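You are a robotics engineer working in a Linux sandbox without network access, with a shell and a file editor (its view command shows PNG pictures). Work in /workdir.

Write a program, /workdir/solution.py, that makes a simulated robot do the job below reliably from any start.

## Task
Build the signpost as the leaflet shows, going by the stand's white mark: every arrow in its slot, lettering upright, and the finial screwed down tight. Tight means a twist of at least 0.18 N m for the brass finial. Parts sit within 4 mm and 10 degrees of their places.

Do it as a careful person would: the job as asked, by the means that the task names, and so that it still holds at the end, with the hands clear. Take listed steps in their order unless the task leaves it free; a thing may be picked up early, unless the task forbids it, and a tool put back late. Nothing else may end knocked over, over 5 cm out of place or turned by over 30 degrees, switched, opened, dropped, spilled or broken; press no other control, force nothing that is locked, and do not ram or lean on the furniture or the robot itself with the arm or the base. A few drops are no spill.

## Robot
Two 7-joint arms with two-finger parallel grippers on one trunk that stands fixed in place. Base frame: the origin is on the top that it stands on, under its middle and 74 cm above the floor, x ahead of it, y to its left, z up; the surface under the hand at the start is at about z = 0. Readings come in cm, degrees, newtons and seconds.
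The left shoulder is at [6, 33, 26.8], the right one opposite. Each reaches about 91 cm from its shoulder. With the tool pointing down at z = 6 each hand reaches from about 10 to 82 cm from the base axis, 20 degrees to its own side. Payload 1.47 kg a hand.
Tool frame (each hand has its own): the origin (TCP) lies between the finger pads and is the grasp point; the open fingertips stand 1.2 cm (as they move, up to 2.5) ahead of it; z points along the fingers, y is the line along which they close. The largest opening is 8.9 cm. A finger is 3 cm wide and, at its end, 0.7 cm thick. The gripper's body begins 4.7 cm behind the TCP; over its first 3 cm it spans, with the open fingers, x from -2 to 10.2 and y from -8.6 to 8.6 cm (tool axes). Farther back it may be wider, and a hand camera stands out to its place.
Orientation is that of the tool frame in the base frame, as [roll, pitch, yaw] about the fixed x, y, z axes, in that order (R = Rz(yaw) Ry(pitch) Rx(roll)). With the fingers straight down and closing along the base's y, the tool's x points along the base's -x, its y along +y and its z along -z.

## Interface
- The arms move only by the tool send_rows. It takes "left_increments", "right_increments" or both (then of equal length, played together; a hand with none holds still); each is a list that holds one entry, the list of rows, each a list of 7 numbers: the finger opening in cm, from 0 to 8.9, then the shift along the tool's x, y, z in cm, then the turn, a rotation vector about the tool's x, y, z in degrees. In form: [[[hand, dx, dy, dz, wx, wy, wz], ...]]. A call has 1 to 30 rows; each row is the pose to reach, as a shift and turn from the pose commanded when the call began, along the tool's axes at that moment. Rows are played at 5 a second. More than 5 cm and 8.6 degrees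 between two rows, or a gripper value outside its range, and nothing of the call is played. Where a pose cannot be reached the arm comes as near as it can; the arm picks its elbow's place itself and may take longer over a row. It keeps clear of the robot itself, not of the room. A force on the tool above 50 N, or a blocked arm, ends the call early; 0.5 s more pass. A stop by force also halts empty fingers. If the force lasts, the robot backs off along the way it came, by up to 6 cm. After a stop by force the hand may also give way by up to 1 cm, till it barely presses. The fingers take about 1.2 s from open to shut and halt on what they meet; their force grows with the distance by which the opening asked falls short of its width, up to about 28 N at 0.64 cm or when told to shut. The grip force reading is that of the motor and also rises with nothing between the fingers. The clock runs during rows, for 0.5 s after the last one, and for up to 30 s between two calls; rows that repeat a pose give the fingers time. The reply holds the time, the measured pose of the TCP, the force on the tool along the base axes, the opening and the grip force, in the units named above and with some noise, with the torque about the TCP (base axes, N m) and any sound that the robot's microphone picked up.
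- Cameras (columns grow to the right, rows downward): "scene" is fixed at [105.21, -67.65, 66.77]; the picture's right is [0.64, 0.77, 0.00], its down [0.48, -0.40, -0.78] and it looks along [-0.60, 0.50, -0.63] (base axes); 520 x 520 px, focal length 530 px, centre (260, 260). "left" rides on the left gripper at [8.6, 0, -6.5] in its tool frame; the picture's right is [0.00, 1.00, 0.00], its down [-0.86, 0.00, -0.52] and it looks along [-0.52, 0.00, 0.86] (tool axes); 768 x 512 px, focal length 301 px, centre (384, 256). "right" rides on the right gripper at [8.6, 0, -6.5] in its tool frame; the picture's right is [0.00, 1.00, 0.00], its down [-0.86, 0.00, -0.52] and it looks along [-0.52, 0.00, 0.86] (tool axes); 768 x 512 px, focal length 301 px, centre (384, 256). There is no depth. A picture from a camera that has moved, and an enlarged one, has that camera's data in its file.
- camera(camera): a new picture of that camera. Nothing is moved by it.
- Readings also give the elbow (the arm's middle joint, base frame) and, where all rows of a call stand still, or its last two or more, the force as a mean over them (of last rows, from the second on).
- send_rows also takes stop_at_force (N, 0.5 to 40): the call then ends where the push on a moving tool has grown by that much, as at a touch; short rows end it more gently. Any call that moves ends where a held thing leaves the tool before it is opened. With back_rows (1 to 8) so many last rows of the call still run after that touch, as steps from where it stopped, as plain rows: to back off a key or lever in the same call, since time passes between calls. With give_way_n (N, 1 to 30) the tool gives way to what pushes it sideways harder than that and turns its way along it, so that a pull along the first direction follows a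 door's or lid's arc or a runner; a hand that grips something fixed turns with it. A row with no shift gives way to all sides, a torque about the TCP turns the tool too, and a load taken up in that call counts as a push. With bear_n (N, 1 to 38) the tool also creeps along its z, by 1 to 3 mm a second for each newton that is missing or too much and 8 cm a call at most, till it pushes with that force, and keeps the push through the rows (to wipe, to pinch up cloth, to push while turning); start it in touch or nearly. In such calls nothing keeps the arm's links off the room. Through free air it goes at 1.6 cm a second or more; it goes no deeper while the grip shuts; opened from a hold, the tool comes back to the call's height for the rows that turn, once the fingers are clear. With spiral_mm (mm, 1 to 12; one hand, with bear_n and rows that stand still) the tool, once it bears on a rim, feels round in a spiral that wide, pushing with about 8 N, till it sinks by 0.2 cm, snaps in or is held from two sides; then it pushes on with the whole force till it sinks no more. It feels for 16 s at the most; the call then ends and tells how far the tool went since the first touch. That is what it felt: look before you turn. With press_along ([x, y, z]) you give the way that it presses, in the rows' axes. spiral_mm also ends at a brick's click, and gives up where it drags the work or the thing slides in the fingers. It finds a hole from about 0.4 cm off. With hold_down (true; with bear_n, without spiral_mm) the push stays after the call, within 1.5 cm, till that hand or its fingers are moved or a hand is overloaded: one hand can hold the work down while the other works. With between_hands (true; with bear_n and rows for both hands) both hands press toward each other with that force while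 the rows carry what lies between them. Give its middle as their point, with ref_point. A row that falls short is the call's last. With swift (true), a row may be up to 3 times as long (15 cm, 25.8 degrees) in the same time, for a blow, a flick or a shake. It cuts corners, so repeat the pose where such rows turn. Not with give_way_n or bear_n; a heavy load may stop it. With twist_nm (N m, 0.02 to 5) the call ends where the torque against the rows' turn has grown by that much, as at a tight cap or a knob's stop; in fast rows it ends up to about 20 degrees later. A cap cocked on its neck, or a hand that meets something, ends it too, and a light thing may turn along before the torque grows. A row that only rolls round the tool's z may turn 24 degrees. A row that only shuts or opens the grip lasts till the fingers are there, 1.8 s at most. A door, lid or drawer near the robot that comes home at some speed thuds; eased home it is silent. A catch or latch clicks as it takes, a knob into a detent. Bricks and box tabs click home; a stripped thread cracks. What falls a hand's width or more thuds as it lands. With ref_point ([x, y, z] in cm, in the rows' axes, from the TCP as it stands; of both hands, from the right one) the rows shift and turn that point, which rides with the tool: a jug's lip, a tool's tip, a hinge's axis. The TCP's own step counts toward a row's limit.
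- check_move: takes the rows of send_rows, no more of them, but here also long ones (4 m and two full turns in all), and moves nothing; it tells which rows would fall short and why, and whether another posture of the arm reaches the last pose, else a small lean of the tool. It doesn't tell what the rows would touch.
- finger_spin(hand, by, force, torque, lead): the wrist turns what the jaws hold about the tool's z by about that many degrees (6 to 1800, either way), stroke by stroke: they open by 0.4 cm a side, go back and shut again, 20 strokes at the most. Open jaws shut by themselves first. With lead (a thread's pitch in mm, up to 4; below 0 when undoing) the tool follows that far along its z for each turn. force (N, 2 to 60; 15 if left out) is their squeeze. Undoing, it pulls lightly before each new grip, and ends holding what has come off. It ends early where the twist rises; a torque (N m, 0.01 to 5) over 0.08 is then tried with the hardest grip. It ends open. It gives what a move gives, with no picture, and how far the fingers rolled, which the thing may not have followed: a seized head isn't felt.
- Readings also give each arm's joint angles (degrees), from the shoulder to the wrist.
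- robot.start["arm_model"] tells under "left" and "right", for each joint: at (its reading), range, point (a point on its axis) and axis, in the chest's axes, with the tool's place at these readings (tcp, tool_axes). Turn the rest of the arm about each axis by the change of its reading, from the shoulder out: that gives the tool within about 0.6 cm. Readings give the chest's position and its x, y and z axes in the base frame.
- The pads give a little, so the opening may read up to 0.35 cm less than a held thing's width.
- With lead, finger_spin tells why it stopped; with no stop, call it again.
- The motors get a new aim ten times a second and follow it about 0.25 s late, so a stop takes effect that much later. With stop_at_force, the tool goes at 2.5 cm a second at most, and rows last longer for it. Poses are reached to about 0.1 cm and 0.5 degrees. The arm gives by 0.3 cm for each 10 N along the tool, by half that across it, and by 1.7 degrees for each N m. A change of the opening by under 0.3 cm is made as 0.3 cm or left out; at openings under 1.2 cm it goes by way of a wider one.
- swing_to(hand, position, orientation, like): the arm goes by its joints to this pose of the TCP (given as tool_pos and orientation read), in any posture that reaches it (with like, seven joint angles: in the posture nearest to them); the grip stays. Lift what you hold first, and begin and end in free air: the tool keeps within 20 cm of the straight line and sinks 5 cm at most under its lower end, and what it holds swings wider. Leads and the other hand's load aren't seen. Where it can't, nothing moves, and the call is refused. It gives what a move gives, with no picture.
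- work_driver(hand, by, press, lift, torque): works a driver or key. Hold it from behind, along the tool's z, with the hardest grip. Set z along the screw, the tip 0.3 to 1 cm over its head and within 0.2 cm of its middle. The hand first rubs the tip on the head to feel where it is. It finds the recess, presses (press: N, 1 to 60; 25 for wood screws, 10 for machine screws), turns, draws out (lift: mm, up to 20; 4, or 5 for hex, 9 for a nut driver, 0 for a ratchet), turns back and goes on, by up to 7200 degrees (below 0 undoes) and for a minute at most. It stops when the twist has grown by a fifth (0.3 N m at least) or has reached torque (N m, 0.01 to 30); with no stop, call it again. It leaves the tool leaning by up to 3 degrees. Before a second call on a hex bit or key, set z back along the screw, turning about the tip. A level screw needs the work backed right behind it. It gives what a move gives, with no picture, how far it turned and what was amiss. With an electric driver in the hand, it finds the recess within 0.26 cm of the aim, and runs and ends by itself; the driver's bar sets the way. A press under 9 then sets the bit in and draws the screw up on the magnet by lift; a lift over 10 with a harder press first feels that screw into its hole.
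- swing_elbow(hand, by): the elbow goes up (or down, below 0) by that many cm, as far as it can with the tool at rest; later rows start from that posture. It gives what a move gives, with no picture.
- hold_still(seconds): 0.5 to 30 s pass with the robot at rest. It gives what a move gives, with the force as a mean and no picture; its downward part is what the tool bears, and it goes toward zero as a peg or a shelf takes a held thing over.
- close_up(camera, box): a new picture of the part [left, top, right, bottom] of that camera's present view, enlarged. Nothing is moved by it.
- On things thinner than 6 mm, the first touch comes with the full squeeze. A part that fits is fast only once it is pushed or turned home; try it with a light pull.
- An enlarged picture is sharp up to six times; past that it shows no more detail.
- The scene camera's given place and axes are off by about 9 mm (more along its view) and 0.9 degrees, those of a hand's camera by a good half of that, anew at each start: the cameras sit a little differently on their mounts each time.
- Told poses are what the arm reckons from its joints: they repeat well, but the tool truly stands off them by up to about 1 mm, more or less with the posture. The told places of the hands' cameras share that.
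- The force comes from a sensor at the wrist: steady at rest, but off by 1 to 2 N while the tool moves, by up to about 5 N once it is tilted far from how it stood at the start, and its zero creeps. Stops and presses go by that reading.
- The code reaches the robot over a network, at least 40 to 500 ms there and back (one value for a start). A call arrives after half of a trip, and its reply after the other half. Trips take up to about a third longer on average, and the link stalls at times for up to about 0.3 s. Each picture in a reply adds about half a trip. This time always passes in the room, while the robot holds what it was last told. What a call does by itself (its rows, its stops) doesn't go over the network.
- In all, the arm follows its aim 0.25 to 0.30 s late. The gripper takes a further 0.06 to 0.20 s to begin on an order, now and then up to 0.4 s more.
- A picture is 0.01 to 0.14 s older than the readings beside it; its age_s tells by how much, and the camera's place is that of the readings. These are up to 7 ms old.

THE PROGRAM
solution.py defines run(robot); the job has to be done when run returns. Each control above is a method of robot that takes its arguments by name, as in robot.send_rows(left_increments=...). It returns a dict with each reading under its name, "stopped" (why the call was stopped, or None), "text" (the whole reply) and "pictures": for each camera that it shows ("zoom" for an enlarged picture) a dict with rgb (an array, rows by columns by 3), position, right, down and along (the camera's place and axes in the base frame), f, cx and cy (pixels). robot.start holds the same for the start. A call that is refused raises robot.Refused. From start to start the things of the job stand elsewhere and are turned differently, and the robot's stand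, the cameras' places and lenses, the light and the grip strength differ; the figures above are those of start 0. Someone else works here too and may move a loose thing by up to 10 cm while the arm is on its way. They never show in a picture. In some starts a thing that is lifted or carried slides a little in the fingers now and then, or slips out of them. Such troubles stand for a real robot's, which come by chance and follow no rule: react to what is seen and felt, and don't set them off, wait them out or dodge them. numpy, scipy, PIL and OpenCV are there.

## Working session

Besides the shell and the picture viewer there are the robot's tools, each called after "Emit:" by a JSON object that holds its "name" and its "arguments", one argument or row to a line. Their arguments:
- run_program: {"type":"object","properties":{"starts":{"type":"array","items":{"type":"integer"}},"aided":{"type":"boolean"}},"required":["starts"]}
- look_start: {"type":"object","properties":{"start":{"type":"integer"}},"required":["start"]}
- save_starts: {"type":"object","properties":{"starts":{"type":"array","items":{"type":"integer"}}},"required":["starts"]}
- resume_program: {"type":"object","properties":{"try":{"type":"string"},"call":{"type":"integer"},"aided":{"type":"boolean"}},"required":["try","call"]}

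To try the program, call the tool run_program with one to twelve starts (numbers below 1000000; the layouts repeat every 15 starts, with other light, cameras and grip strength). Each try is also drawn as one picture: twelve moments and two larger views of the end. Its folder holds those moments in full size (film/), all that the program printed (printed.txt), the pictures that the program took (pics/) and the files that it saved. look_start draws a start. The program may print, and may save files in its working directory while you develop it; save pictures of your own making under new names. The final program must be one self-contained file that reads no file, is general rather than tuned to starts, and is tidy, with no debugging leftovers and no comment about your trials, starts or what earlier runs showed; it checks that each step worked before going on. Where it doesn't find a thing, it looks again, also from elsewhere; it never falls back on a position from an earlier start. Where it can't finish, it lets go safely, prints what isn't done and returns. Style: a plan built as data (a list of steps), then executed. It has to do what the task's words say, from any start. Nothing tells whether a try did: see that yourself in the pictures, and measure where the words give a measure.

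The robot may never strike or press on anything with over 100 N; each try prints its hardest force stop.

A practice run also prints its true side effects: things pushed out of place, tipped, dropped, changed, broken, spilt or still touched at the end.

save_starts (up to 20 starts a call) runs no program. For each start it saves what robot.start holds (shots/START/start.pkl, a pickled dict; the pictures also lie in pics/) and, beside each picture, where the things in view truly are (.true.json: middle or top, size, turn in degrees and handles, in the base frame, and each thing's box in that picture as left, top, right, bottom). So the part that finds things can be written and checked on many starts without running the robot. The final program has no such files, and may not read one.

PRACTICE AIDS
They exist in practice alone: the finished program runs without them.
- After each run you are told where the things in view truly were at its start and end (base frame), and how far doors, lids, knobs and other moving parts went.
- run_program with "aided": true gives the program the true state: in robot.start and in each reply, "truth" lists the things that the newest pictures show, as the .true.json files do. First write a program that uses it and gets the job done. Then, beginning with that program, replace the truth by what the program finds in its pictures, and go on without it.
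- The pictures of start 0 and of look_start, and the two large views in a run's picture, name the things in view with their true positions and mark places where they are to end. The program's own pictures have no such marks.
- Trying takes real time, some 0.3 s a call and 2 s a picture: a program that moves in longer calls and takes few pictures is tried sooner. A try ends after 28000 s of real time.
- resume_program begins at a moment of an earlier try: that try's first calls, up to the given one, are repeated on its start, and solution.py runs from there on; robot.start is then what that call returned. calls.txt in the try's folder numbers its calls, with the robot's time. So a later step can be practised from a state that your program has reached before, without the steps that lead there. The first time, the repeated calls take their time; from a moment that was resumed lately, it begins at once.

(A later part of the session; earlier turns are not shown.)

Emit:
{"name": "run_program", "arguments": {
  "starts": [2,5,7,4],
  "aided": true
}}

```text
start 2: the program ran to its end; ended at 563 s after 232 calls; force stops 0; side effects: none; picture: runs/028_start2/film.png
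truly, at the start (base frame, cm): signpost stand middle [43.0, -13.9, 11.6], turned 32.0 degrees; post collar middle [65.1, -23.4, 3.7], turned -146.0 degrees; slotted block middle [56.9, -28.1, 3.4], turned 138.0 degrees; slotted block middle [42.6, 6.0, 2.6], turned 88.0 degrees; slotted block middle [50.4, -34.4, 3.4], turned 131.0 degrees; slotted block middle [28.3, 0.0, 3.4], turned 141.0 degrees; arrow sign middle [23.8, 12.0, 3.0], turned 135.0 degrees; arrow sign middle [69.0, -33.1, 3.0], turned 134.0 degrees; arrow sign middle [16.4, 4.6, 3.0], turned 135.0 degrees; arrow sign middle [61.6, -40.3, 3.0], turned 134.0 degrees; arrow sign middle [32.2, 14.0, 3.0], turned 59.0 degrees; arrow sign middle [73.8, -27.6, 3.0], turned -50.0 degrees; arrow sign middle [54.9, -47.8, 0.6], turned -47.0 degrees; arrow sign middle [20.1, 8.3, 3.0], turned 135.0 degrees; arrow sign middle [65.3, -36.7, 3.0], turned 134.0 degrees; post roof middle [15.1, -13.9, 0.7], turned 37.0 degrees
truly, at the end (base frame, cm): signpost stand middle [43.0, -13.9, 11.6], turned 32.0 degrees; post collar middle [65.1, -23.4, 3.7], turned -146.0 degrees; slotted block middle [56.9, -28.1, 3.4], turned 138.0 degrees; slotted block middle [42.6, 6.0, 2.6], turned 88.0 degrees; slotted block middle [50.4, -34.4, 3.4], turned 131.0 degrees; slotted block middle [28.3, 0.0, 3.4], turned 141.0 degrees; arrow sign middle [23.8, 12.0, 3.0], turned 135.0 degrees; arrow sign middle [69.0, -33.1, 3.0], turned 134.0 degrees; arrow sign middle [16.4, 4.6, 3.0], turned 135.0 degrees; arrow sign middle [61.6, -40.3, 3.0], turned 134.0 degrees; arrow sign middle [32.2, 14.0, 3.0], turned 59.0 degrees; arrow sign middle [73.8, -27.6, 3.0], turned -50.0 degrees; arrow sign middle [24.9, -16.2, 4.8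], turned -30.0 degrees; arrow sign middle [20.1, 8.3, 3.0], turned 135.0 degrees; arrow sign middle [65.3, -36.7, 3.0], turned 134.0 degrees; post roof middle [15.1, -13.9, 0.7], turned 37.0 degrees
finial at 24.0 cm: the left arm can't get to [-3. 10.  3.]
finial at 24.0 cm: the left arm was stopped: out of reach
finial at 24.0 cm: the left arm can't get over [-8. 13.  3.]
NOT DONE finial at 24.0 cm

start 5: the program ran to its end; ended at 360 s after 139 calls; force stops 0; side effects: none; picture: runs/028_start5/film.png
truly, at the start (base frame, cm): signpost stand middle [44.9, -14.4, 11.6], turned -140.0 degrees; post collar middle [64.9, -23.2, 3.7], turned 42.0 degrees; slotted block middle [55.9, -27.6, 3.4], turned 139.0 degrees; slotted block middle [38.6, 8.5, 3.4], turned 46.0 degrees; slotted block middle [49.5, -33.9, 3.4], turned 132.0 degrees; slotted block middle [26.2, 0.8, 3.4], turned 149.0 degrees; arrow sign middle [24.2, 12.3, 3.0], turned 134.0 degrees; arrow sign middle [68.1, -32.3, 3.0], turned 135.0 degrees; arrow sign middle [16.7, 5.0, 3.0], turned 134.0 degrees; arrow sign middle [60.7, -39.6, 3.0], turned 135.0 degrees; arrow sign middle [27.9, 16.0, 3.0], turned 134.0 degrees; arrow sign middle [74.3, -28.7, 3.0], turned 85.0 degrees; arrow sign middle [59.0, -47.3, 3.0], turned -53.0 degrees; arrow sign middle [16.8, 9.8, 3.0], turned 130.0 degrees; arrow sign middle [64.4, -35.9, 3.0], turned 135.0 degrees; post roof middle [22.1, -6.0, 2.4], turned 134.0 degrees
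truly, at the end (base frame, cm): signpost stand middle [44.9, -14.4, 11.6], turned -140.0 degrees; post collar middle [64.9, -23.2, 3.7], turned 42.0 degrees; slotted block middle [55.9, -27.6, 3.4], turned 139.0 degrees; slotted block middle [38.6, 8.5, 3.4], turned 46.0 degrees; slotted block middle [49.5, -33.9, 3.4], turned 132.0 degrees; slotted block middle [26.2, 0.8, 3.4], turned 149.0 degrees; arrow sign middle [24.2, 12.3, 3.0], turned 134.0 degrees; arrow sign middle [68.1, -32.3, 3.0], turned 135.0 degrees; arrow sign middle [16.7, 5.0, 3.0], turned 134.0 degrees; arrow sign middle [60.7, -39.6, 3.0], turned 135.0 degrees; arrow sign middle [27.9, 16.0, 3.0], turned 134.0 degrees; arrow sign middle [74.3, -28.7, 3.0], turned 85.0 degrees; arrow sign middle [59.0, -47.3, 3.0], turned -53.0 degrees; arrow sign middle [16.8, 9.8, 3.0], turned 130.0 degrees; arrow sign middle [64.4, -35.9, 3.0], turned 135.0 degrees; post roof middle [22.1, -6.0, 2.4], turned 134.0 degrees

start 7: the program ran to its end; ended at 314 s after 117 calls; force stops 0; side effects: none; picture: runs/028_start7/film.png
truly, at the start (base frame, cm): signpost stand middle [42.9, -13.8, 11.6], turned -87.0 degrees; post collar middle [62.4, -21.0, 3.7], turned 134.0 degrees; slotted block middle [55.9, -27.2, 3.4], turned 138.0 degrees; slotted block middle [38.7, 7.9, 3.4], turned 49.0 degrees; slotted block middle [49.4, -33.4, 3.4], turned 131.0 degrees; slotted block middle [27.5, -1.2, 3.4], turned 48.0 degrees; arrow sign middle [20.4, 15.1, 3.0], turned -58.0 degrees; arrow sign middle [68.0, -32.2, 3.0], turned 134.0 degrees; arrow sign middle [11.8, 6.4, 3.0], turned 46.0 degrees; arrow sign middle [60.5, -39.4, 3.0], turned 134.0 degrees; arrow sign middle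 [29.2, 16.3, 3.0], turned 157.0 degrees; arrow sign middle [71.8, -28.6, 3.0], turned 134.0 degrees; arrow sign middle [54.2, -48.8, 0.6], turned -50.0 degrees; arrow sign middle [20.1, 8.3, 3.0], turned 135.0 degrees; arrow sign middle [64.2, -35.8, 3.0], turned 134.0 degrees; post roof middle [16.3, -14.9, 0.7], turned -10.0 degrees
truly, at the end (base frame, cm): signpost stand middle [42.9, -13.8, 11.6], turned -87.0 degrees; post collar middle [62.4, -21.0, 3.7], turned 134.0 degrees; slotted block middle [55.9, -27.2, 3.4], turned 138.0 degrees; slotted block middle [38.7, 7.9, 3.4], turned 49.0 degrees; slotted block middle [49.4, -33.4, 3.4], turned 131.0 degrees; slotted block middle [27.5, -1.2, 3.4], turned 48.0 degrees; arrow sign middle [20.4, 15.1, 3.0], turned -58.0 degrees; arrow sign middle [68.0, -32.2, 3.0], turned 134.0 degrees; arrow sign middle [11.8, 6.4, 3.0], turned 46.0 degrees; arrow sign middle [60.5, -39.4, 3.0], turned 134.0 degrees; arrow sign middle [29.2, 16.3, 3.0], turned 157.0 degrees; arrow sign middle [71.8, -28.6, 3.0], turned 134.0 degrees; arrow sign middle [25.0, -16.1, 4.8], turned -36.0 degrees; arrow sign middle [20.1, 8.3, 3.0], turned 135.0 degrees; arrow sign middle [64.2, -35.8, 3.0], turned 134.0 degrees; post roof middle [16.3, -14.9, 0.7], turned -10.0 degrees

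start 4: the program ran to its end; ended at 184 s after 90 calls; force stops 0; side effects: none; picture: runs/028_start4/film.png
truly, at the start (base frame, cm): signpost stand middle [43.2, -15.5, 11.6], turned -164.0 degrees; post collar middle [62.2, -21.2, 3.7], turned 135.0 degrees; slotted block middle [55.9, -27.6, 3.4], turned 139.0 degrees; slotted block middle [36.1, 5.7, 3.4], turned 14.0 degrees; slotted block middle [49.5, -33.9, 3.4], turned 132.0 degrees; slotted block middle [30.4, -3.0, 3.4], turned 113.0 degrees; arrow sign middle [23.7, 12.6, 3.0], turned 140.0 degrees; arrow sign middle [68.1, -32.3, 3.0], turned 135.0 degrees; arrow sign middle [60.7, -39.6, 3.0], turned 135.0 degrees; arrow sign middle [25.7, 19.1, 3.0], turned 85.0 degrees; arrow sign middle [74.8, -28.2, 3.0], turned -35.0 degrees; arrow sign middle [56.9, -46.0, 3.0], turned 28.0 degrees; arrow sign middle [20.4, 8.6, 3.0], turned 140.0 degrees; arrow sign middle [64.4, -35.9, 3.0], turned 135.0 degrees; post roof middle [24.1, -8.3, 2.4], turned 63.0 degrees; leaflet middle [34.9, -52.9, 13.3], turned 142.0 degrees
truly, at the end (base frame, cm): signpost stand middle [43.2, -15.5, 11.6], turned -164.0 degrees; post collar middle [62.2, -21.2, 3.7], turned 135.0 degrees; slotted block middle [55.9, -27.6, 3.4], turned 139.0 degrees; slotted block middle [36.1, 5.7, 3.4], turned 14.0 degrees; slotted block middle [49.5, -33.9, 3.4], turned 132.0 degrees; slotted block middle [30.4, -3.0, 3.4], turned 113.0 degrees; arrow sign middle [23.7, 12.6, 3.0], turned 140.0 degrees; arrow sign middle [68.1, -32.3, 3.0], turned 135.0 degrees; arrow sign middle [18.1, 0.3, 3.0], turned -31.0 degrees; arrow sign middle [60.7, -39.6, 3.0], turned 135.0 degrees; arrow sign middle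 [25.7, 19.1, 3.0], turned 85.0 degrees; arrow sign middle [74.8, -28.2, 3.0], turned -35.0 degrees; arrow sign middle [56.9, -46.0, 3.0], turned 28.0 degrees; arrow sign middle [20.4, 8.6, 3.0], turned 140.0 degrees; arrow sign middle [64.4, -35.9, 3.0], turned 135.0 degrees; post roof middle [24.1, -8.3, 2.4], turned 63.0 degrees
```

```bash
cd /workdir && wc -l dev/src/*.py && cat dev/build.sh dev/spy.py dev/t_build.py dev/t_legs.py && ls runs | tail -20
```

```text
    11 dev/src/00_head.py
   139 dev/src/10_geometry.py
   331 dev/src/20_arm.py
   180 dev/src/30_shapes.py
   178 dev/src/40_vision.py
   216 dev/src/45_search.py
    58 dev/src/48_lettering.py
   134 dev/src/50_scene.py
   349 dev/src/60_planner.py
    52 dev/src/65_plan.py
   169 dev/src/70_worker.py
   183 dev/src/80_handler.py
   280 dev/src/85_builder.py
     8 dev/src/90_run.py
  2288 total
#!/bin/bash
# build.sh [test file that overrides run]
cd /workdir
: > solution.py
first=1
for f in dev/src/*.py "$@"; do
  [ $first = 1 ] || printf '\n\n' >> solution.py
  first=0; cat $f >> solution.py
done
python3 -m py_compile solution.py && wc -l solution.py
import pickle
np.set_printoptions(suppress=True,linewidth=200,precision=2)
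LOG=open('log.txt','w')
def log(*a): print(*a,file=LOG,flush=True)
class Spy:
    def __init__(s,robot): s.r=robot; s.start=robot.start; s.Refused=robot.Refused; s.n=0; s.truth=[]
    def init(s,robot,start): s.__init__(robot); s.start=start; return s
    def __getattr__(s,name):
        def call(**k):
            s.n+=1; h=k.get('hand') or k.get('camera') or ('left' if 'left_increments' in k else 'right')
            d={a:(np.round(b,1).tolist() if isinstance(b,(list,float)) else b) for a,b in k.items() if 'increments' not in a and a not in('hand','camera','box')}
            if name=='send_rows': R=k[h+'_increments'][0]; d['rows']=len(R); d['last']=np.round(R[-1],2).tolist()
            try: r=getattr(s.r,name)(**k)
            except s.Refused as e: log(s.n,name,h,d,'REFUSED',e); raise
            if 'truth' in r and r.get('pictures'): s.truth.append(r['truth'])
            if name=='close_up': log(s.n,'pic',h,r.get(h+'_tool_pos'),r.get(h+'_orientation'))
            else: log(s.n,name,h,d,'->',r.get(h+'_tool_pos'),r.get(h+'_orientation'),'F',r.get(h+'_ft_force'),'T',r.get(h+'_wrist_torque'),'o',r.get(h+'_opening'),r.get(h+'_grasp_force'),r['stopped'] or '',*[l for l in r['text'].split('\n') if l and not l.split(':')[0] in r])
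            return r
        return call
def record(w,arm,views,others):
    r=arm.robot; T=[t for tr in r.truth[-len(views):] for t in (tr['things'] if isinstance(tr,dict) else tr)]
    T=[t for t in T if norm(np.array(t['centre'])-arm.load_pose[:3,3])<2]
    if T: log('   truth-load',np.array(T[0]['centre'])-arm.load_pose[:3,3],T[0]['tilt'])
    with open('holds.pkl','ab') as f: pickle.dump(dict(n=r.n,kind=arm.load.kind,pose=arm.pose,taken=arm.taken,others=others,truth=T[:1],views=[dict(pose=v.pose,f=v.f,centre=v.centre,blinds=v.blinds,wobble=v.wobble) for v in views]),f)
import traceback,os
def dump(w,name,robot):
    pickle.dump(dict(things=[vars(t) for t in w.scene.things],mounts=[a.mount for a in w.arms],fixed=w.fixed.mount,n=robot.n,grips=[a.grip for a in w.arms]),open(name+'.pkl','wb'))
    log('#### saved',name,'after call',robot.n)
def restore(w,path):
    d=pickle.load(open(path,'rb')); w.scene.things=[Thing(**t) for t in d['things']]; w.right.robot.n=d['n']
    w.fixed.mount=d.get('fixed')
    for a,m in zip(w.arms,d['mounts']): a.mount=m
    for a,m in zip(w.arms,d.get('grips',())): a.grip=m
def run(robot):
    robot=Spy(robot); first=0; res=open('/workdir/dev/resume.txt').read().split(); trouble=None
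    if 'arm_model' not in robot.start or robot.start['clock']>1:
        R=dict(pickle.load(open(f"/workdir/shots/{int(res[0].split('start')[1])%15}/start.pkl",'rb'))); w=Builder(Spy.__new__(Spy).init(robot,R)); w.right.readings.update({k:v for k,v in robot.start.items() if k not in('pictures','arm_model')})
        for a in w.arms: a.aim=a.pose=a.told_pose(); a.robot=robot
        first=int(res[1]); restore(w,f'/workdir/runs/{res[0]}/s{first}.pkl')
    else: w=Builder(robot); trouble=Astray('start')
    sv=w.survey
    def survey(): sv(); dump(w,f'v{robot.n}',robot); log('SURVEY lacks',{k:w.scene.lacking(k) for k in COUNTS if w.scene.lacking(k)},'mirages',[(m.kind,m.at) for m in w.scene.mirages])
    w.survey=survey
    try:
        for k,step in list(enumerate(make_plan()))[first:]:
            if not w.achieve(step,trouble): print('NOT DONE',step); break
            dump(w,f's{k+1}',robot); trouble=None
        w.finish()
    except Exception: log(traceback.format_exc()); print(traceback.format_exc()[-400:])
import traceback,os
def dump(w,name,robot):
    pickle.dump(dict(things=[vars(t) for t in w.scene.things],mounts=[a.mount for a in w.arms],fixed=w.fixed.mount,n=robot.n,grips=[a.grip for a in w.arms]),open(name+'.pkl','wb'))
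    log('#### saved',name,'after call',robot.n)
def run(robot):
    robot=Spy(robot); w=Builder(robot); trouble=Astray('start')
    sv=w.survey
    def survey(): sv(); dump(w,f'v{robot.n}',robot); log('SURVEY lacks',{k:w.scene.lacking(k) for k in COUNTS if w.scene.lacking(k)},'mirages',[(m.kind,m.at) for m in w.scene.mirages])
    w.survey=survey
    def perform(step):
        for arm in w.arms:
            if arm.load: w.ready(arm); w.put_aside(arm)
        for _ in range(6):
            thing,leg=w.next_leg(step)
            if leg.stage is None: return
            w.ready(leg.arm)
            if leg.pushed: w.push(thing,leg); log('DRAGGED',leg.stage[:3,3],[t.at for t in w.scene.all(step.kind) if t.colour==step.colour]); continue
            w.fetch(thing,leg); w.set_down(leg.arm,[leg.stage])
    w.perform=perform
    globals()['ATTEMPTS']=3
    try:
        for step in make_plan():
            if step.name in ('white arrow','purple arrow','finial'):
                if not w.achieve(step,trouble): print('NOT DONE',step)
                trouble=None
        w.finish()
    except Exception: log(traceback.format_exc()); print(traceback.format_exc()[-400:])
020_start1
021_start10
021_start11
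021_start12
021_start13
021_start8
021_start9
022_start1
023_start1
024_start4
025_start11
025_start2
025_start3
025_start5
026_start5
027_start2
028_start2
028_start4
028_start5
028_start7
```

```bash
cd /workdir && for s in 2 5 4 7; do echo "=== $s"; grep -v '^[0-9 ]' runs/028_start$s/log.txt | cut -c1-220 | head -60; done
```

```text
=== 2
fixed camera 0.85 417 [-0.62 -0.08 -0.59 -0.37 -0.38  0.68]
tint [4.02 6.34 1.28] 0.76
#### saved v61 after call 61
SURVEY lacks {} mirages []
==== white arrow at 16.1 cm [ 54.91 -47.79   0.57] 21.763147932679622 ('right', True, True)
sight white arrow 0.86 294 [0.03 0.04 0.08 0.01 0.08 0.05]
#### saved v91 after call 91
SURVEY lacks {} mirages []
DRAGGED [ 60.34 -53.66   0.57] [array([ 60.13, -53.34,   0.57])]
==== white arrow at 16.1 cm [ 60.13 -53.34   0.57] 15.786940885655206 ('right', False, True)
stand 0.83 271 [ 0.03 -0.02 -0.    0.    0.   -0.06]
sight white arrow 0.87 264 [ 0.06  0.02  0.07  0.03 -0.14 -0.07]
grip 2.6 2.6 28.0
hold white arrow 1 0.81 102 [ 0.   -0.04  0.03  0.08 -0.08  0.18] loose 0.86 [-0.03 -0.05  0.15  0.02 -0.74  0.1 ]
hold white arrow 1 0.54 98 [-0.   -0.02  0.01 -0.19  0.08 -0.41] loose 0.83 [-0.13 -0.04  0.18  0.1   3.18  0.08]
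SLID
left white arrow 0.77 115 [ 0.03 -0.04 -0.01  0.55  0.16 -0.19]
==== white arrow at 16.1 cm [ 24.93 -16.22   4.73] 3.0227437924589564 ('right', False, False)
==== purple arrow at 16.1 cm [ 73.77 -27.6    2.99] 2.741520719291723 ('right', False, False)
==== finial at 24.0 cm [4.01 6.36 1.28] 22.659768636148794 ('right', True, True)
sight finial 0.76 163 [ 0.09  0.1  -0.12  0.12  1.    0.01]
#### saved v147 after call 147
SURVEY lacks {} mirages []
DRAGGED [ 0.77 10.17  1.28] [array([ 0.42, 10.09,  1.05])]
==== finial at 24.0 cm [ 0.42 10.09  1.05] 22.518264200235393 ('left', True, True)
TROUBLE finial at 24.0 cm the left arm can't get to [-3. 10.  3.]
==== finial at 24.0 cm [ 0.42 10.09  1.05] 19.538857134134687 ('left', True, True)
sight finial 0.69 165 [-0.08 -0.14 -0.09 -3.19  1.17  0.  ]
TROUBLE finial at 24.0 cm the left arm was stopped: out of reach
#### saved v194 after call 194
SURVEY lacks {} mirages []
==== finial at 24.0 cm [ 0.42 10.09  1.1 ] 19.560600839427153 ('left', True, True)
sight finial 0.67 165 [ 0.09 -0.05 -0.16 -1.72  0.72 -0.  ]
tint [-20.93  24.4    2.51] -0.67
tint [-7.32 12.45  1.03] 0.89
#### saved v230 after call 230
SURVEY lacks {} mirages []
DRAGGED [-7.03 13.02  1.1 ] [array([-7.03, 12.5 ,  1.47])]
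==== finial at 24.0 cm [-7.03 12.5   1.47] 7.704589983419287 ('left', False, True)
TROUBLE finial at 24.0 cm the left arm can't get over [-8. 13.  3.]
=== 5
fixed camera 0.86 398 [0.92 0.46 0.7  0.25 0.82 0.19]
tint [6.58 5.94 1.3 ] 0.77
#### saved v57 after call 57
SURVEY lacks {} mirages []
==== white arrow at 16.1 cm [ 58.99 -47.24   3.  ] 1.5681540824158409 ('right', False, False)
==== purple arrow at 16.1 cm [ 74.24 -28.69   2.98] 2.7644028545347687 ('right', False, False)
==== finial at 24.0 cm [6.52 5.96 1.32] 21.83161768789256 ('right', True, True)
sight finial 0.76 201 [ 0.1   0.07  0.01  0.18 -0.01  0.  ]
#### saved v86 after call 86
SURVEY lacks {} mirages []
DRAGGED [2.23 8.52 1.32] [array([3.02, 8.05, 1.24])]
==== finial at 24.0 cm [3.02 8.05 1.24] 16.243061779327988 ('right', False, True)
sight finial 0.78 167 [ 0.25  0.17 -0.09 -1.03 -2.46 -0.  ]
grip 2.67 2.64 28.4
hold finial 1 0.78 81 [ 0.03  0.03 -0.03 -0.16  0.1   0.17] loose 0.78 [ 0.03  0.03 -0.03 -0.16  0.1   0.17]
stand 0.81 384 [-0.01  0.04 -0.    0.01  0.02 -0.02]
hold finial 1 0.75 81 [ 0.03  0.03 -0.03 -0.12  0.03  0.1 ] loose 0.75 [ 0.03  0.03 -0.03 -0.12  0.03  0.1 ]
left finial 0.81 84 [-0.09  0.07  0.01 -0.42 -2.69 -0.  ]
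==== finial at 24.0 cm [ 27.02 -18.56   1.11] 6.452993768357532 ('right', False, True)
sight finial 0.85 167 [ 0.06  0.02 -0.05  0.13  0.29  0.  ]
grip 2.67 2.64 28.2
hold finial 1 0.85 82 [-0.02  0.07  0.01  0.09 -0.07 -0.06] loose 0.85 [-0.02  0.07  0.01  0.09 -0.07 -0.06]
hold finial 1 0.81 82 [-0.04  0.07  0.02  0.05 -0.2  -0.05] loose 0.81 [-0.04  0.07  0.02  0.05 -0.2  -0.05]
left finial 0.64 81 [-0.17 -0.05  0.12  0.05 -0.14 -0.01]
==== finial at 24.0 cm [40.27 -1.28  1.67] 0.013922540387959134 ('right', False, False)
=== 4
fixed camera 0.85 416 [ 0.23  0.71 -1.75 -0.16 -0.67  0.16]
tint [1.32 7.7  1.29] 0.9
#### saved v66 after call 66
SURVEY lacks {} mirages []
==== white arrow at 16.1 cm [ 56.83 -45.94   2.99] 1.4274805619013529 ('right', False, False)
==== purple arrow at 16.1 cm [ 74.69 -28.08   3.01] 2.8960795697149093 ('right', False, False)
==== finial at 24.0 cm [1.36 7.72 1.31] 8.391566122305374 ('right', False, True)
sight finial 0.78 166 [-0.06 -0.03  0.05  0.52 -0.1  -0.01]
grip 2.68 2.64 28.2
hold finial 1 0.92 38 [ 0.   -0.01  0.03  0.   -0.09 -0.01] loose 0.92 [ 0.   -0.01  0.03  0.   -0.09 -0.01]
hold finial 1 0.92 38 [ 0.   -0.01  0.02  0.   -0.07 -0.01] loose 0.92 [ 0.   -0.01  0.02  0.   -0.07 -0.01]
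left finial 0.83 41 [ 0.07 -0.05 -0.05 -0.12  0.2  -0.  ]
==== finial at 24.0 cm [40.01 -2.12  1.66] 0.018810410424823162 ('right', False, False)
=== 7
fixed camera 0.85 401 [ 0.24  0.03 -0.02 -0.45 -0.44 -0.79]
tint [15.13 -3.11  2.84] 0.92
#### saved v70 after call 70
SURVEY lacks {} mirages []
==== white arrow at 16.1 cm [ 54.2  -48.89   0.62] 18.16877951226976 ('right', False, True)
stand 0.79 383 [ 0.03  0.05 -0.   -0.    0.    0.04]
sight white arrow 0.91 218 [-0.06 -0.    0.01  0.04  0.03 -0.13]
grip 2.65 2.6 28.0
hold white arrow 1 0.56 97 [ 0.01  0.02  0.06 -0.06 -0.   -0.02] loose 0.67 [-0.29  0.06  0.57 -0.28  0.71 -0.26]
hold white arrow 1 0.5 97 [ 0.    0.01  0.06 -0.07  0.01  0.02] loose 0.63 [-0.07  0.06  0.29 -0.39  0.92 -0.41]
SLID
left white arrow 0.63 75 [ 0.13  0.14  0.09 -6.01 -0.16 -0.36]
==== white arrow at 16.1 cm [ 24.91 -16.11   4.73] 5.697729135735103 ('left', False, False)
==== purple arrow at 16.1 cm [ 71.85 -28.67   3.  ] 1.3986197650172985 ('right', False, False)
==== finial at 24.0 cm [15.17 -3.06  2.97] 6.715486311481689 ('right', False, True)
sight finial 0.84 160 [ 0.05 -0.   -0.02  0.14 -0.22  0.  ]
grip 2.68 2.64 28.0
hold finial 1 0.83 79 [ 0.05 -0.03 -0.   -0.09  0.04  0.1 ] loose 0.83 [ 0.05 -0.03 -0.   -0.09  0.04  0.1 ]
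stand 0.76 382 [-0.   -0.03 -0.   -0.    0.    0.03]
hold finial 1 0.85 79 [ 0.07 -0.04  0.   -0.5  -0.23  0.45] loose 0.85 [ 0.07 -0.04  0.   -0.5  -0.23  0.45]
left finial 0.81 85 [ 0.06  0.07 -0.02 -0.08 -0.08 -0.  ]
==== finial at 24.0 cm [ 49.49 -47.68   1.66] 0.01902085261767726 ('right', False, False)
```

```bash
cd /workdir && cat dev/src/00_head.py dev/src/10_geometry.py dev/src/20_arm.py
```

```text
"""Builds the garden signpost as its leaflet shows."""
import itertools
import time
from dataclasses import dataclass
from functools import lru_cache

import cv2
import numpy as np
from scipy.linalg import block_diag
from scipy.optimize import linear_sum_assignment
from scipy.spatial.transform import Rotation
# ---------------------------------------------------------------- geometry
# A pose is a 4 x 4 matrix.  Lengths are in cm, angles in degrees.

inv = np.linalg.inv
norm = np.linalg.norm
UP = np.array([0.0, 0.0, 1.0])


def shift(x=0.0, y=0.0, z=0.0):
    pose = np.eye(4)
    pose[:3, 3] = x, y, z
    return pose


def turn(x=0.0, y=0.0, z=0.0):
    """The pose that turns by a rotation vector."""
    pose = np.eye(4)
    pose[:3, :3] = cv2.Rodrigues(np.radians([x, y, z]).astype(float))[0]
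    return pose


def about(point, turning):
    """The pose that makes a turn about a point."""
    return shift(*point) @ turning @ shift(*-point)


def from_step(step):
    return shift(*step[:3]) @ turn(*step[3:])


def to_step(pose):
    return np.r_[pose[:3, 3], Rotation.from_matrix(pose[:3, :3]).as_rotvec(degrees=True)]


def apply(pose, points):
    return np.asarray(points) @ pose[:3, :3].T + pose[:3, 3]


def apart(a, b):
    """The distance and the angle between two poses."""
    step = to_step(inv(a) @ b)
    return norm(step[:3]), norm(step[3:])


def carry(pose):
    """The matrix that takes a small step from a pose's own axes to those that the pose is given in."""
    return np.transpose([to_step(pose @ from_step(1e-3 * axis) @ inv(pose)) for axis in np.eye(6)]) * 1e3


def unit(vector):
    return vector / norm(vector)


def level(angle):
    """The level direction with that heading."""
    return np.array([np.cos(np.radians(angle)), np.sin(np.radians(angle)), 0.0])


def heading(vector):
    return np.degrees(np.arctan2(vector[1], vector[0]))


def slant(pose):
    """How far a pose's z leans from the vertical."""
    return np.degrees(np.arccos(np.clip(pose[2, 2], -1, 1)))


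def downward(yaw, lean=0.0):
    """The tool pointing down, its camera toward yaw, its body leaning to the camera's side."""
    return turn(z=yaw) @ turn(y=lean) @ turn(x=180)


def away(mask):
    """How many cells each cell of a map lies from the nearest one of the mask."""
    return cv2.distanceTransform(np.uint8(~mask), cv2.DIST_L2, 5)


def box(xs, ys, zs):
    """A box as (pose of its middle, half sizes)."""
    span = np.array([xs, ys, zs], float)
    return shift(*span.mean(1)), np.abs(span[:, 1] - span[:, 0]) / 2


def moved(pose, boxes):
    return [(pose @ middle, half) for middle, half in boxes]


def corners(boxes):
    signs = np.array(list(itertools.product((-1, 1), repeat=3)))
    return np.concatenate([apply(middle, signs * half) for middle, half in boxes])


def skin(boxes, spacing):
    """Points spread over the faces of boxes."""
    points = []
    for middle, half in boxes:
        axes = [np.linspace(-1, 1, int(2 * h / spacing) + 2) for h in half]
        grid = np.stack(np.meshgrid(*axes), -1).reshape(-1, 3)
        points.append(apply(middle, grid[np.abs(grid).max(1) == 1] * half))
    return np.concatenate(points)


def distances(points, boxes):
    """How far each point lies outside the nearest box (below 0: inside it)."""
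    least = np.full(len(points), 99.0)
    for middle, half in boxes:
        over = np.abs((points - middle[:3, 3]) @ middle[:3, :3]) - half
        outside = np.sqrt((np.maximum(over, 0) ** 2).sum(1))
        least = np.minimum(least, outside + np.minimum(over.max(1), 0))
    return least


def crossing(points, rays, middle, half):
    """At which multiples of their rays lines from the points enter and leave a box."""
    start, rays = (points - middle[:3, 3]) @ middle[:3, :3], rays @ middle[:3, :3] + 1e-9
    near, far = (-half - start) / rays, (half - start) / rays
    enter, leave = np.minimum(near, far), np.maximum(near, far)
    return (np.maximum(np.maximum(enter[..., 0], enter[..., 1]), enter[..., 2]),
            np.minimum(np.minimum(leave[..., 0], leave[..., 1]), leave[..., 2]))


def hidden(points, eye, boxes, slack=0.06):
    """Which points a box hides from the eye."""
    result = np.zeros(len(points), bool)
    if not len(points) or not boxes:
        return result
    centre = points.mean(0)
    sight, middles = eye - centre, np.array([middle[:3, 3] for middle, _ in boxes]) - centre
    aside = norm(middles - np.clip(middles @ sight / (sight @ sight), 0, 1)[:, None] * sight, axis=1)
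    near = aside < norm(points - centre, axis=1).max() + norm([half for _, half in boxes], axis=1)
    for middle, half in itertools.compress(boxes, near):
        enter, leave = crossing(points, eye - points, middle, half - slack)
        result |= (enter < leave) & (leave > 0) & (enter < 1)
    return result


def upright(pose):
    """The turn that is nearest to a pose's and has its z along the vertical, up or down."""
    return turn(z=heading(pose[:3, 0])) @ turn(x=180 * (pose[2, 2] < 0))
# ---------------------------------------------------------------- the arms

WIDE = 8.9
SETTLE = 0.3                                # seconds for the arm to come to rest before a picture
CAMERA_AT = np.array([8.6, 0.0, -6.5])
SIGHT_LEAN = 14.0                           # from the tool's z to the middle of what the fingers leave in view
BEHIND = np.array([-0.707, -0.707, 0.0])    # the way from the robot to the wall at its back
BACK_ROOM = 30.0                            # how far that way a joint or a hand may go


class Trouble(Exception):
    """A step went wrong; it may be tried again."""


class Astray(Trouble):
    """A thing is not where it was last seen."""


class Unreachable(Trouble):
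    """An arm can't go the way that was planned."""


class Stuck(Trouble):
    """A part needs a new grasp to get into its place."""


@lru_cache(maxsize=None)
def hand_boxes(opening):
    """The gripper's shape in the tool's frame; the first ten boxes are the fingers, their ends first."""
    tip, gap = finger_tip(opening), opening / 2
    knuckle = 5.4 + 0.34 * opening
    ends, links = [], []
    for side in (-1, 1):
        ends += [box((-1.55, 1.55), (side * gap, side * (gap + 0.7)), (tip - 4.0, tip)),
                 box((-0.9, 0.9), (side * gap, side * (gap + 1.4)), (tip - 4.0, tip - 0.85))]
        links += [box((-1.6, 1.6), (side * gap, side * (gap + 1.9)), (tip - 5.4, tip - 3.6)),
                  box((-1.6, 1.6), (side * min(gap, 3.0), side * (gap + 3.6)), (-5.5, tip - 5.2)),
                  box((-0.9, 0.9), (side * 4.0, side * knuckle), (-8.0, tip - 6.0))]
    body = [box((-2.5, 2.5), (-5.0, 5.0), (-8.0, -4.7)),
            box((-3.7, 3.7), (-5.0, 5.0), (-15.0, -8.0)),
            box((-4.2, 4.2), (-5.2, 5.2), (-24.0, -15.0)),
            box((-5.6, -3.0), (-1.7, 1.7), (-11.9, -8.2)),
            box((3.0, 8.0), (-1.0, 1.0), (-12.5, -8.5)),
            box((7.2, 10.8), (-2.2, 2.2), (-9.8, -6.6))]
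    return ends + links + body


def finger_tip(opening):
    """How far the fingertips stand ahead of the TCP."""
    return float(np.interp(opening, [0, 1.2, 3, 5, 7, 8.9], [2.45, 2.47, 2.42, 2.2, 1.8, 1.2]))


@lru_cache(maxsize=None)
def hand_points(opening):
    boxes = hand_boxes(opening)
    return np.r_[skin(boxes[:4], 0.35), skin(boxes[4:], 0.85)]


def facing(eye, target, yaw):
    """The tool's pose in which its camera looks from the eye at the target and stands out toward yaw."""
    along = unit(target - eye)
    right = unit(np.cross(along, level(yaw)))
    pose = shift(*eye)
    pose[:3, :3] = np.c_[np.cross(right, along), right, along]
    return pose @ turn(y=SIGHT_LEAN) @ shift(*-CAMERA_AT)


class Camera:
    """One of the robot's cameras."""

    def __init__(self, robot, name, readings):
        self.robot, self.name = robot, name
        self.lens = View(readings["pictures"][name], self)
        self.mount = None                       # how the camera sits off its told place, once that is measured

    def zoom(self, target, width):
        """A view that spans the width about a point, which is given in the same frame as the lens."""
        lens = self.lens
        pixel, depth = lens.project(target)
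        size = np.clip(width * lens.f / depth / lens.size[0], 1 / 6, 1) * lens.size
        corner = np.clip(pixel - size / 2, 0, lens.size - size)
        reply = self.robot.close_up(camera=self.name, box=np.r_[corner, corner + size].round().tolist())
        return View(reply["pictures"]["zoom"], self)


class Arm(Camera):
    """One arm with the camera on its hand: its readings, its kinematics and its moves."""

    def __init__(self, robot, name, readings):
        super().__init__(robot, name, readings)
        self.readings = readings
        model = readings["arm_model"][name]
        chest = shift(*readings["chest position"])
        chest[:3, :3] = np.transpose(readings["chest axes"])
        self.zero = np.array(model["at"])
        self.limits = np.array(model["range"])
        self.pivots = apply(chest, model["point"])
        self.axes = np.array(model["axis"]) @ chest[:3, :3].T
        self.axes /= norm(self.axes, axis=1, keepdims=True)
        tool = shift(*model["tcp"])
        tool[:3, :3] = np.transpose(model["tool_axes"])
        self.tool = chest @ tool
        self.pose = self.told_pose()            # where the tool is,
        self.aim = self.pose                    # and where it was last sent
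        self.grip = WIDE
        self.route = None                       # the way by which the hand last went down
        self.load = None                        # the thing in the fingers,
        self.hold, self.span = None, 0.0        # its pose in the tool's frame, and its width between them
        self.taken = None                       # that pose, and its covariance, when the thing was taken
        self.lens.told = inv(self.pose) @ self.lens.told
        self.neighbour = []                     # the room that the other arm takes while it is parked

    def reading(self, name):
        return np.array(self.readings[f"{self.name}_{name}"], float)

    def told_pose(self):
        pose = shift(*self.reading("tool_pos"))
        pose[:3, :3] = Rotation.from_euler("xyz", self.reading("orientation"), degrees=True).as_matrix()
        return pose

    @property
    def joints(self):
        return self.reading("joint angles")

    @property
    def opening(self):
        return float(self.reading("opening"))

    def forward(self, joints):
        """The tool's pose, and a point and the direction of each joint's axis."""
        link, pivots, axes = np.eye(4), [], []
        for pivot, axis, angle in zip(self.pivots, self.axes, np.radians(joints - self.zero)):
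            pivots.append(link[:3, :3] @ pivot + link[:3, 3])
            axes.append(link[:3, :3] @ axis)
            step = np.eye(4)
            step[:3, :3] = cv2.Rodrigues(axis * angle)[0]
            step[:3, 3] = pivot - step[:3, :3] @ pivot
            link = link @ step
        return link @ self.tool, np.array(pivots), np.array(axes)

    def solve(self, pose, joints):
        """Joint angles near these that reach the pose with the elbow up and off the wall."""
        low, high = self.limits[:, 0] + 9.0, self.limits[:, 1] - 9.0
        low[:6], high[:5] = (-105, -75, -80, 27, -115, 14), (105, 100, 80, 170, 115)
        joints = np.clip(joints, low, high)
        for count in range(40):
            tool, pivots, axes = self.forward(joints)
            twist = cv2.Rodrigues(pose[:3, :3] @ tool[:3, :3].T)[0].ravel()
            miss = np.r_[pose[:3, 3] - tool[:3, 3], 20 * twist]
            slopes = np.radians(np.r_[np.cross(axes, tool[:3, 3] - pivots).T, 20 * axes.T])
            back = pivots[3] @ BEHIND - BACK_ROOM
            backing = np.radians(np.cross(axes, pivots[3] - pivots) @ BEHIND) * (np.arange(7) < 3)
            beyond = joints - np.clip(joints, low, high)
            rows = np.r_[slopes, [backing * 0.2 * (back > 0)], np.diag(0.3 * (beyond != 0)),
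                         [np.eye(7)[2] * 0.003], np.eye(7) * 0.012]
            wants = np.r_[miss, -0.2 * max(back, 0), -0.3 * beyond, -0.003 * joints[2], np.zeros(7)]
            step = np.linalg.solve(rows.T @ rows, rows.T @ wants)
            joints = joints + step * min(1.0, 25 / (np.abs(step).max() + 1e-9))
            if np.abs(step).max() < 0.1 or (count > 15 and norm(miss) > 3):
                break
        return joints if norm(miss) < 0.15 and back < 1.0 and np.abs(beyond).max() < 1.5 else None

    def postures(self, pose):
        """Yields the usual postures that reach a pose, the least twisted wrist first."""
        way = pose[:3, 3] - 20 * pose[:3, 2] - self.pivots[0]
        seed = np.array([heading(way) * self.axes[0, 2], 0.0, 0.0, 100.0, 0.0, 80.0, 0.0])
        tool, _, axes = self.forward(seed)
        roll = (heading(pose[:3, 1]) - heading(tool[:3, 1])) * np.sign(axes[6, 2])
        roll = (roll + 180) % 360 - 180
        for seed[6] in [roll] + [roll - 360 * np.sign(roll)] * int(abs(roll) > 110):
            joints = self.solve(pose, seed)
            if joints is not None:
                yield joints

    def links(self, joints):
        """The ends of the arm's links from the shoulder to the wrist."""
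        pivots = self.forward(joints)[1]
        return [(pivots[a], pivots[b]) for a, b in ((1, 3), (3, 5), (5, 6))]

    def bulk(self, joints, opening=WIDE):
        """The room that the arm takes, as boxes."""
        boxes = moved(self.forward(joints)[0], hand_boxes(opening))
        for start, end in [(self.pivots[0] * [1, 1, 0], self.pivots[0]), *self.links(joints)]:
            pose = shift(*start) @ turn(z=heading(end - start)) @ turn(y=np.degrees(np.arccos(unit(end - start)[2])))
            boxes += moved(pose, [box((-5.5, 5.5), (-5.5, 5.5), (-3, norm(end - start) + 4))])
        return boxes

    def leeway(self, joints, room):
        """By how much the arm keeps off the wall, the robot and the other arm, and its links off the boxes."""
        bones = np.concatenate([np.linspace(*ends, 7) for ends in self.links(joints)])
        hand = apply(self.forward(joints)[0], corners(hand_boxes(3.0)[10:]))
        return min(distances(bones, room).min() - 7.5, distances(bones, self.neighbour).min() - 9.0,
                   distances(hand, self.neighbour).min() - 2.5,
                   3 * (BACK_ROOM + 1.5 - (np.r_[bones, hand] @ BEHIND).max()))

    def follow(self, poses, joints, room):
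        """The posture at the last of the poses, if the arm can go through them clear of the boxes; else None."""
        for pose in poses:
            joints = self.solve(pose, joints)
            if joints is None or self.leeway(joints, room) < 0:
                return None
        return joints

    def strain(self, tools):
        """What it costs that the arm is folded or stretched at each of many poses; endless if out of reach."""
        wrist = apply(inv(self.tool), self.pivots[5])
        length = norm(self.pivots[3] - self.pivots[1]) + norm(self.pivots[5] - self.pivots[3]) + norm(wrist[:2])
        stretch = norm(tools[..., :3, 3] + wrist[2] * tools[..., :3, 2] - self.pivots[1], axis=-1) / length
        return np.where(stretch < 1, ((stretch - 0.66) / 0.3) ** 2, np.inf)

    @property
    def reluctance(self):
        """What it costs to use this arm."""
        return 1.5 * (self.name == "left") + 2.0 * (self.mount is None)

    @property
    def load_pose(self):
        return self.pose @ self.hold

    @property
    def down(self):
        """The way down in the tool's axes."""
        return (-self.aim[2, :3]).tolist()

    @property
    def grips_load(self):
        return abs(self.opening - self.span) < 0.35

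    def outline(self):
        """The corners of the hand and its load, in the tool's frame."""
        load = moved(self.hold, self.load.shape.bulk) if self.load else []
        return corners(hand_boxes(round(self.opening, 1)) + load)

    def note(self, reply):
        self.readings.update({key: value for key, value in reply.items() if key != "pictures"})
        self.pose = self.told_pose()
        return reply

    def rows_to(self, poses, stride=3.5):
        """Rows that lead through the poses in straight lines, each with the pose that it reaches."""
        path, last = [], self.aim
        for pose in poses:
            step = to_step(inv(last) @ pose)
            count = int(max(1, np.ceil(norm(step[:3]) / stride), np.ceil(norm(step[3:]) / 7)))
            path += [last @ from_step(step * k / count) for k in range(1, count + 1)]
            last = pose
        return path

    def rows(self, path):
        rows = [[float(self.grip), *map(float, to_step(inv(self.aim) @ pose))] for pose in path]
        return {f"{self.name}_increments": [rows]}

    def move(self, *poses, stride=3.5, **options):
        """Goes through the poses; returns why it was stopped, or None."""
        path = self.rows_to(poses, stride)
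        for first in range(0, len(path), 30):
            piece, before = path[first:first + 30], self.aim
            reply = self.note(self.robot.send_rows(**self.rows(piece), **options))
            self.aim = piece[-1]
            distance, angle = apart(self.aim, self.pose)
            if reply["stopped"]:
                self.aim = self.pose
                return reply["stopped"]
            if "out of reach" in reply["text"] and (distance > 0.5 or angle > 3):
                self.aim = self.pose
                return "out of reach"
            if apart(before, self.aim)[0] > 2.0 and (distance > 0.1 or angle > 0.4):
                self.aim = self.aim @ from_step(0.7 * to_step(inv(self.aim) @ self.pose))
        return None

    def go(self, *poses, **options):
        """A move through free air."""
        stopped = self.move(*poses, **options)
        if stopped:
            raise Trouble(f"the {self.name} arm was stopped: {stopped}")

    def swing_to(self, pose, joints):
        angles = Rotation.from_matrix(pose[:3, :3]).as_euler("xyz", degrees=True)
        reply = self.note(self.robot.swing_to(hand=self.name, position=pose[:3, 3].tolist(),
                                              orientation=angles.tolist(), like=joints.tolist()))
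        self.aim = self.pose if reply["stopped"] else pose
        return reply["stopped"]

    def swing(self, pose, joints, splits=2):
        """Goes to a pose by the joints, in parts if need be; tells whether the robot found a way."""
        start, stopped = (self.pose, self.joints), None
        try:
            stopped = self.swing_to(pose, joints)
            if stopped and (self.grips_load or not self.load):
                self.swing_to(*start)
        except self.robot.Refused:
            half = (self.joints + joints) / 2
            if not stopped:
                return (splits > 0 and self.swing(self.forward(half)[0], half, splits - 1)
                        and self.swing(pose, joints, splits - 1))
        if stopped:
            raise Trouble(f"the {self.name} arm was stopped: {stopped}")
        return True

    def swing_by(self, vias, pose, joints):
        return all(self.swing(self.forward(via)[0], via) for via in vias) and self.swing(pose, joints)

    def picture(self, target, width):
        """A view that spans the width about a point."""
        time.sleep(SETTLE)
        view = self.zoom(apply(inv(self.pose), target), width)
        self.pose = view.told @ inv(self.lens.told)
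        view.blinds = moved(self.pose, hand_boxes(round(self.opening, 1))[:10])
        view.load = moved(self.pose @ self.hold, self.load.shape.bulk) if self.load else []
        return view

        self.grip = min(max(opening, 0.0), WIDE)
        self.note(self.robot.send_rows(**self.rows([self.aim] * 3)))

    def can_go(self, *poses):
        reply = self.robot.check_move(**self.rows(self.rows_to(poses)))
        return f"{self.name} hand would fall short" not in reply["text"]

    def spin(self, angle, torque):
        """Screws what is between the fingers; returns why that was stopped, or None."""
        reply = self.note(self.robot.finger_spin(hand=self.name, by=angle, force=20, torque=torque,
                                                 lead=10 * PITCH * np.sign(angle)))
        self.aim, self.grip = self.pose, self.opening
        return reply["stopped"]

    def feel_down(self, force, radius):
        """Bears down, and feels round in a spiral where the load meets a rim."""
        self.note(self.robot.send_rows(**self.rows([self.aim] * 2), bear_n=force, spiral_mm=radius,
                                       press_along=self.down))
        self.aim = self.pose
```

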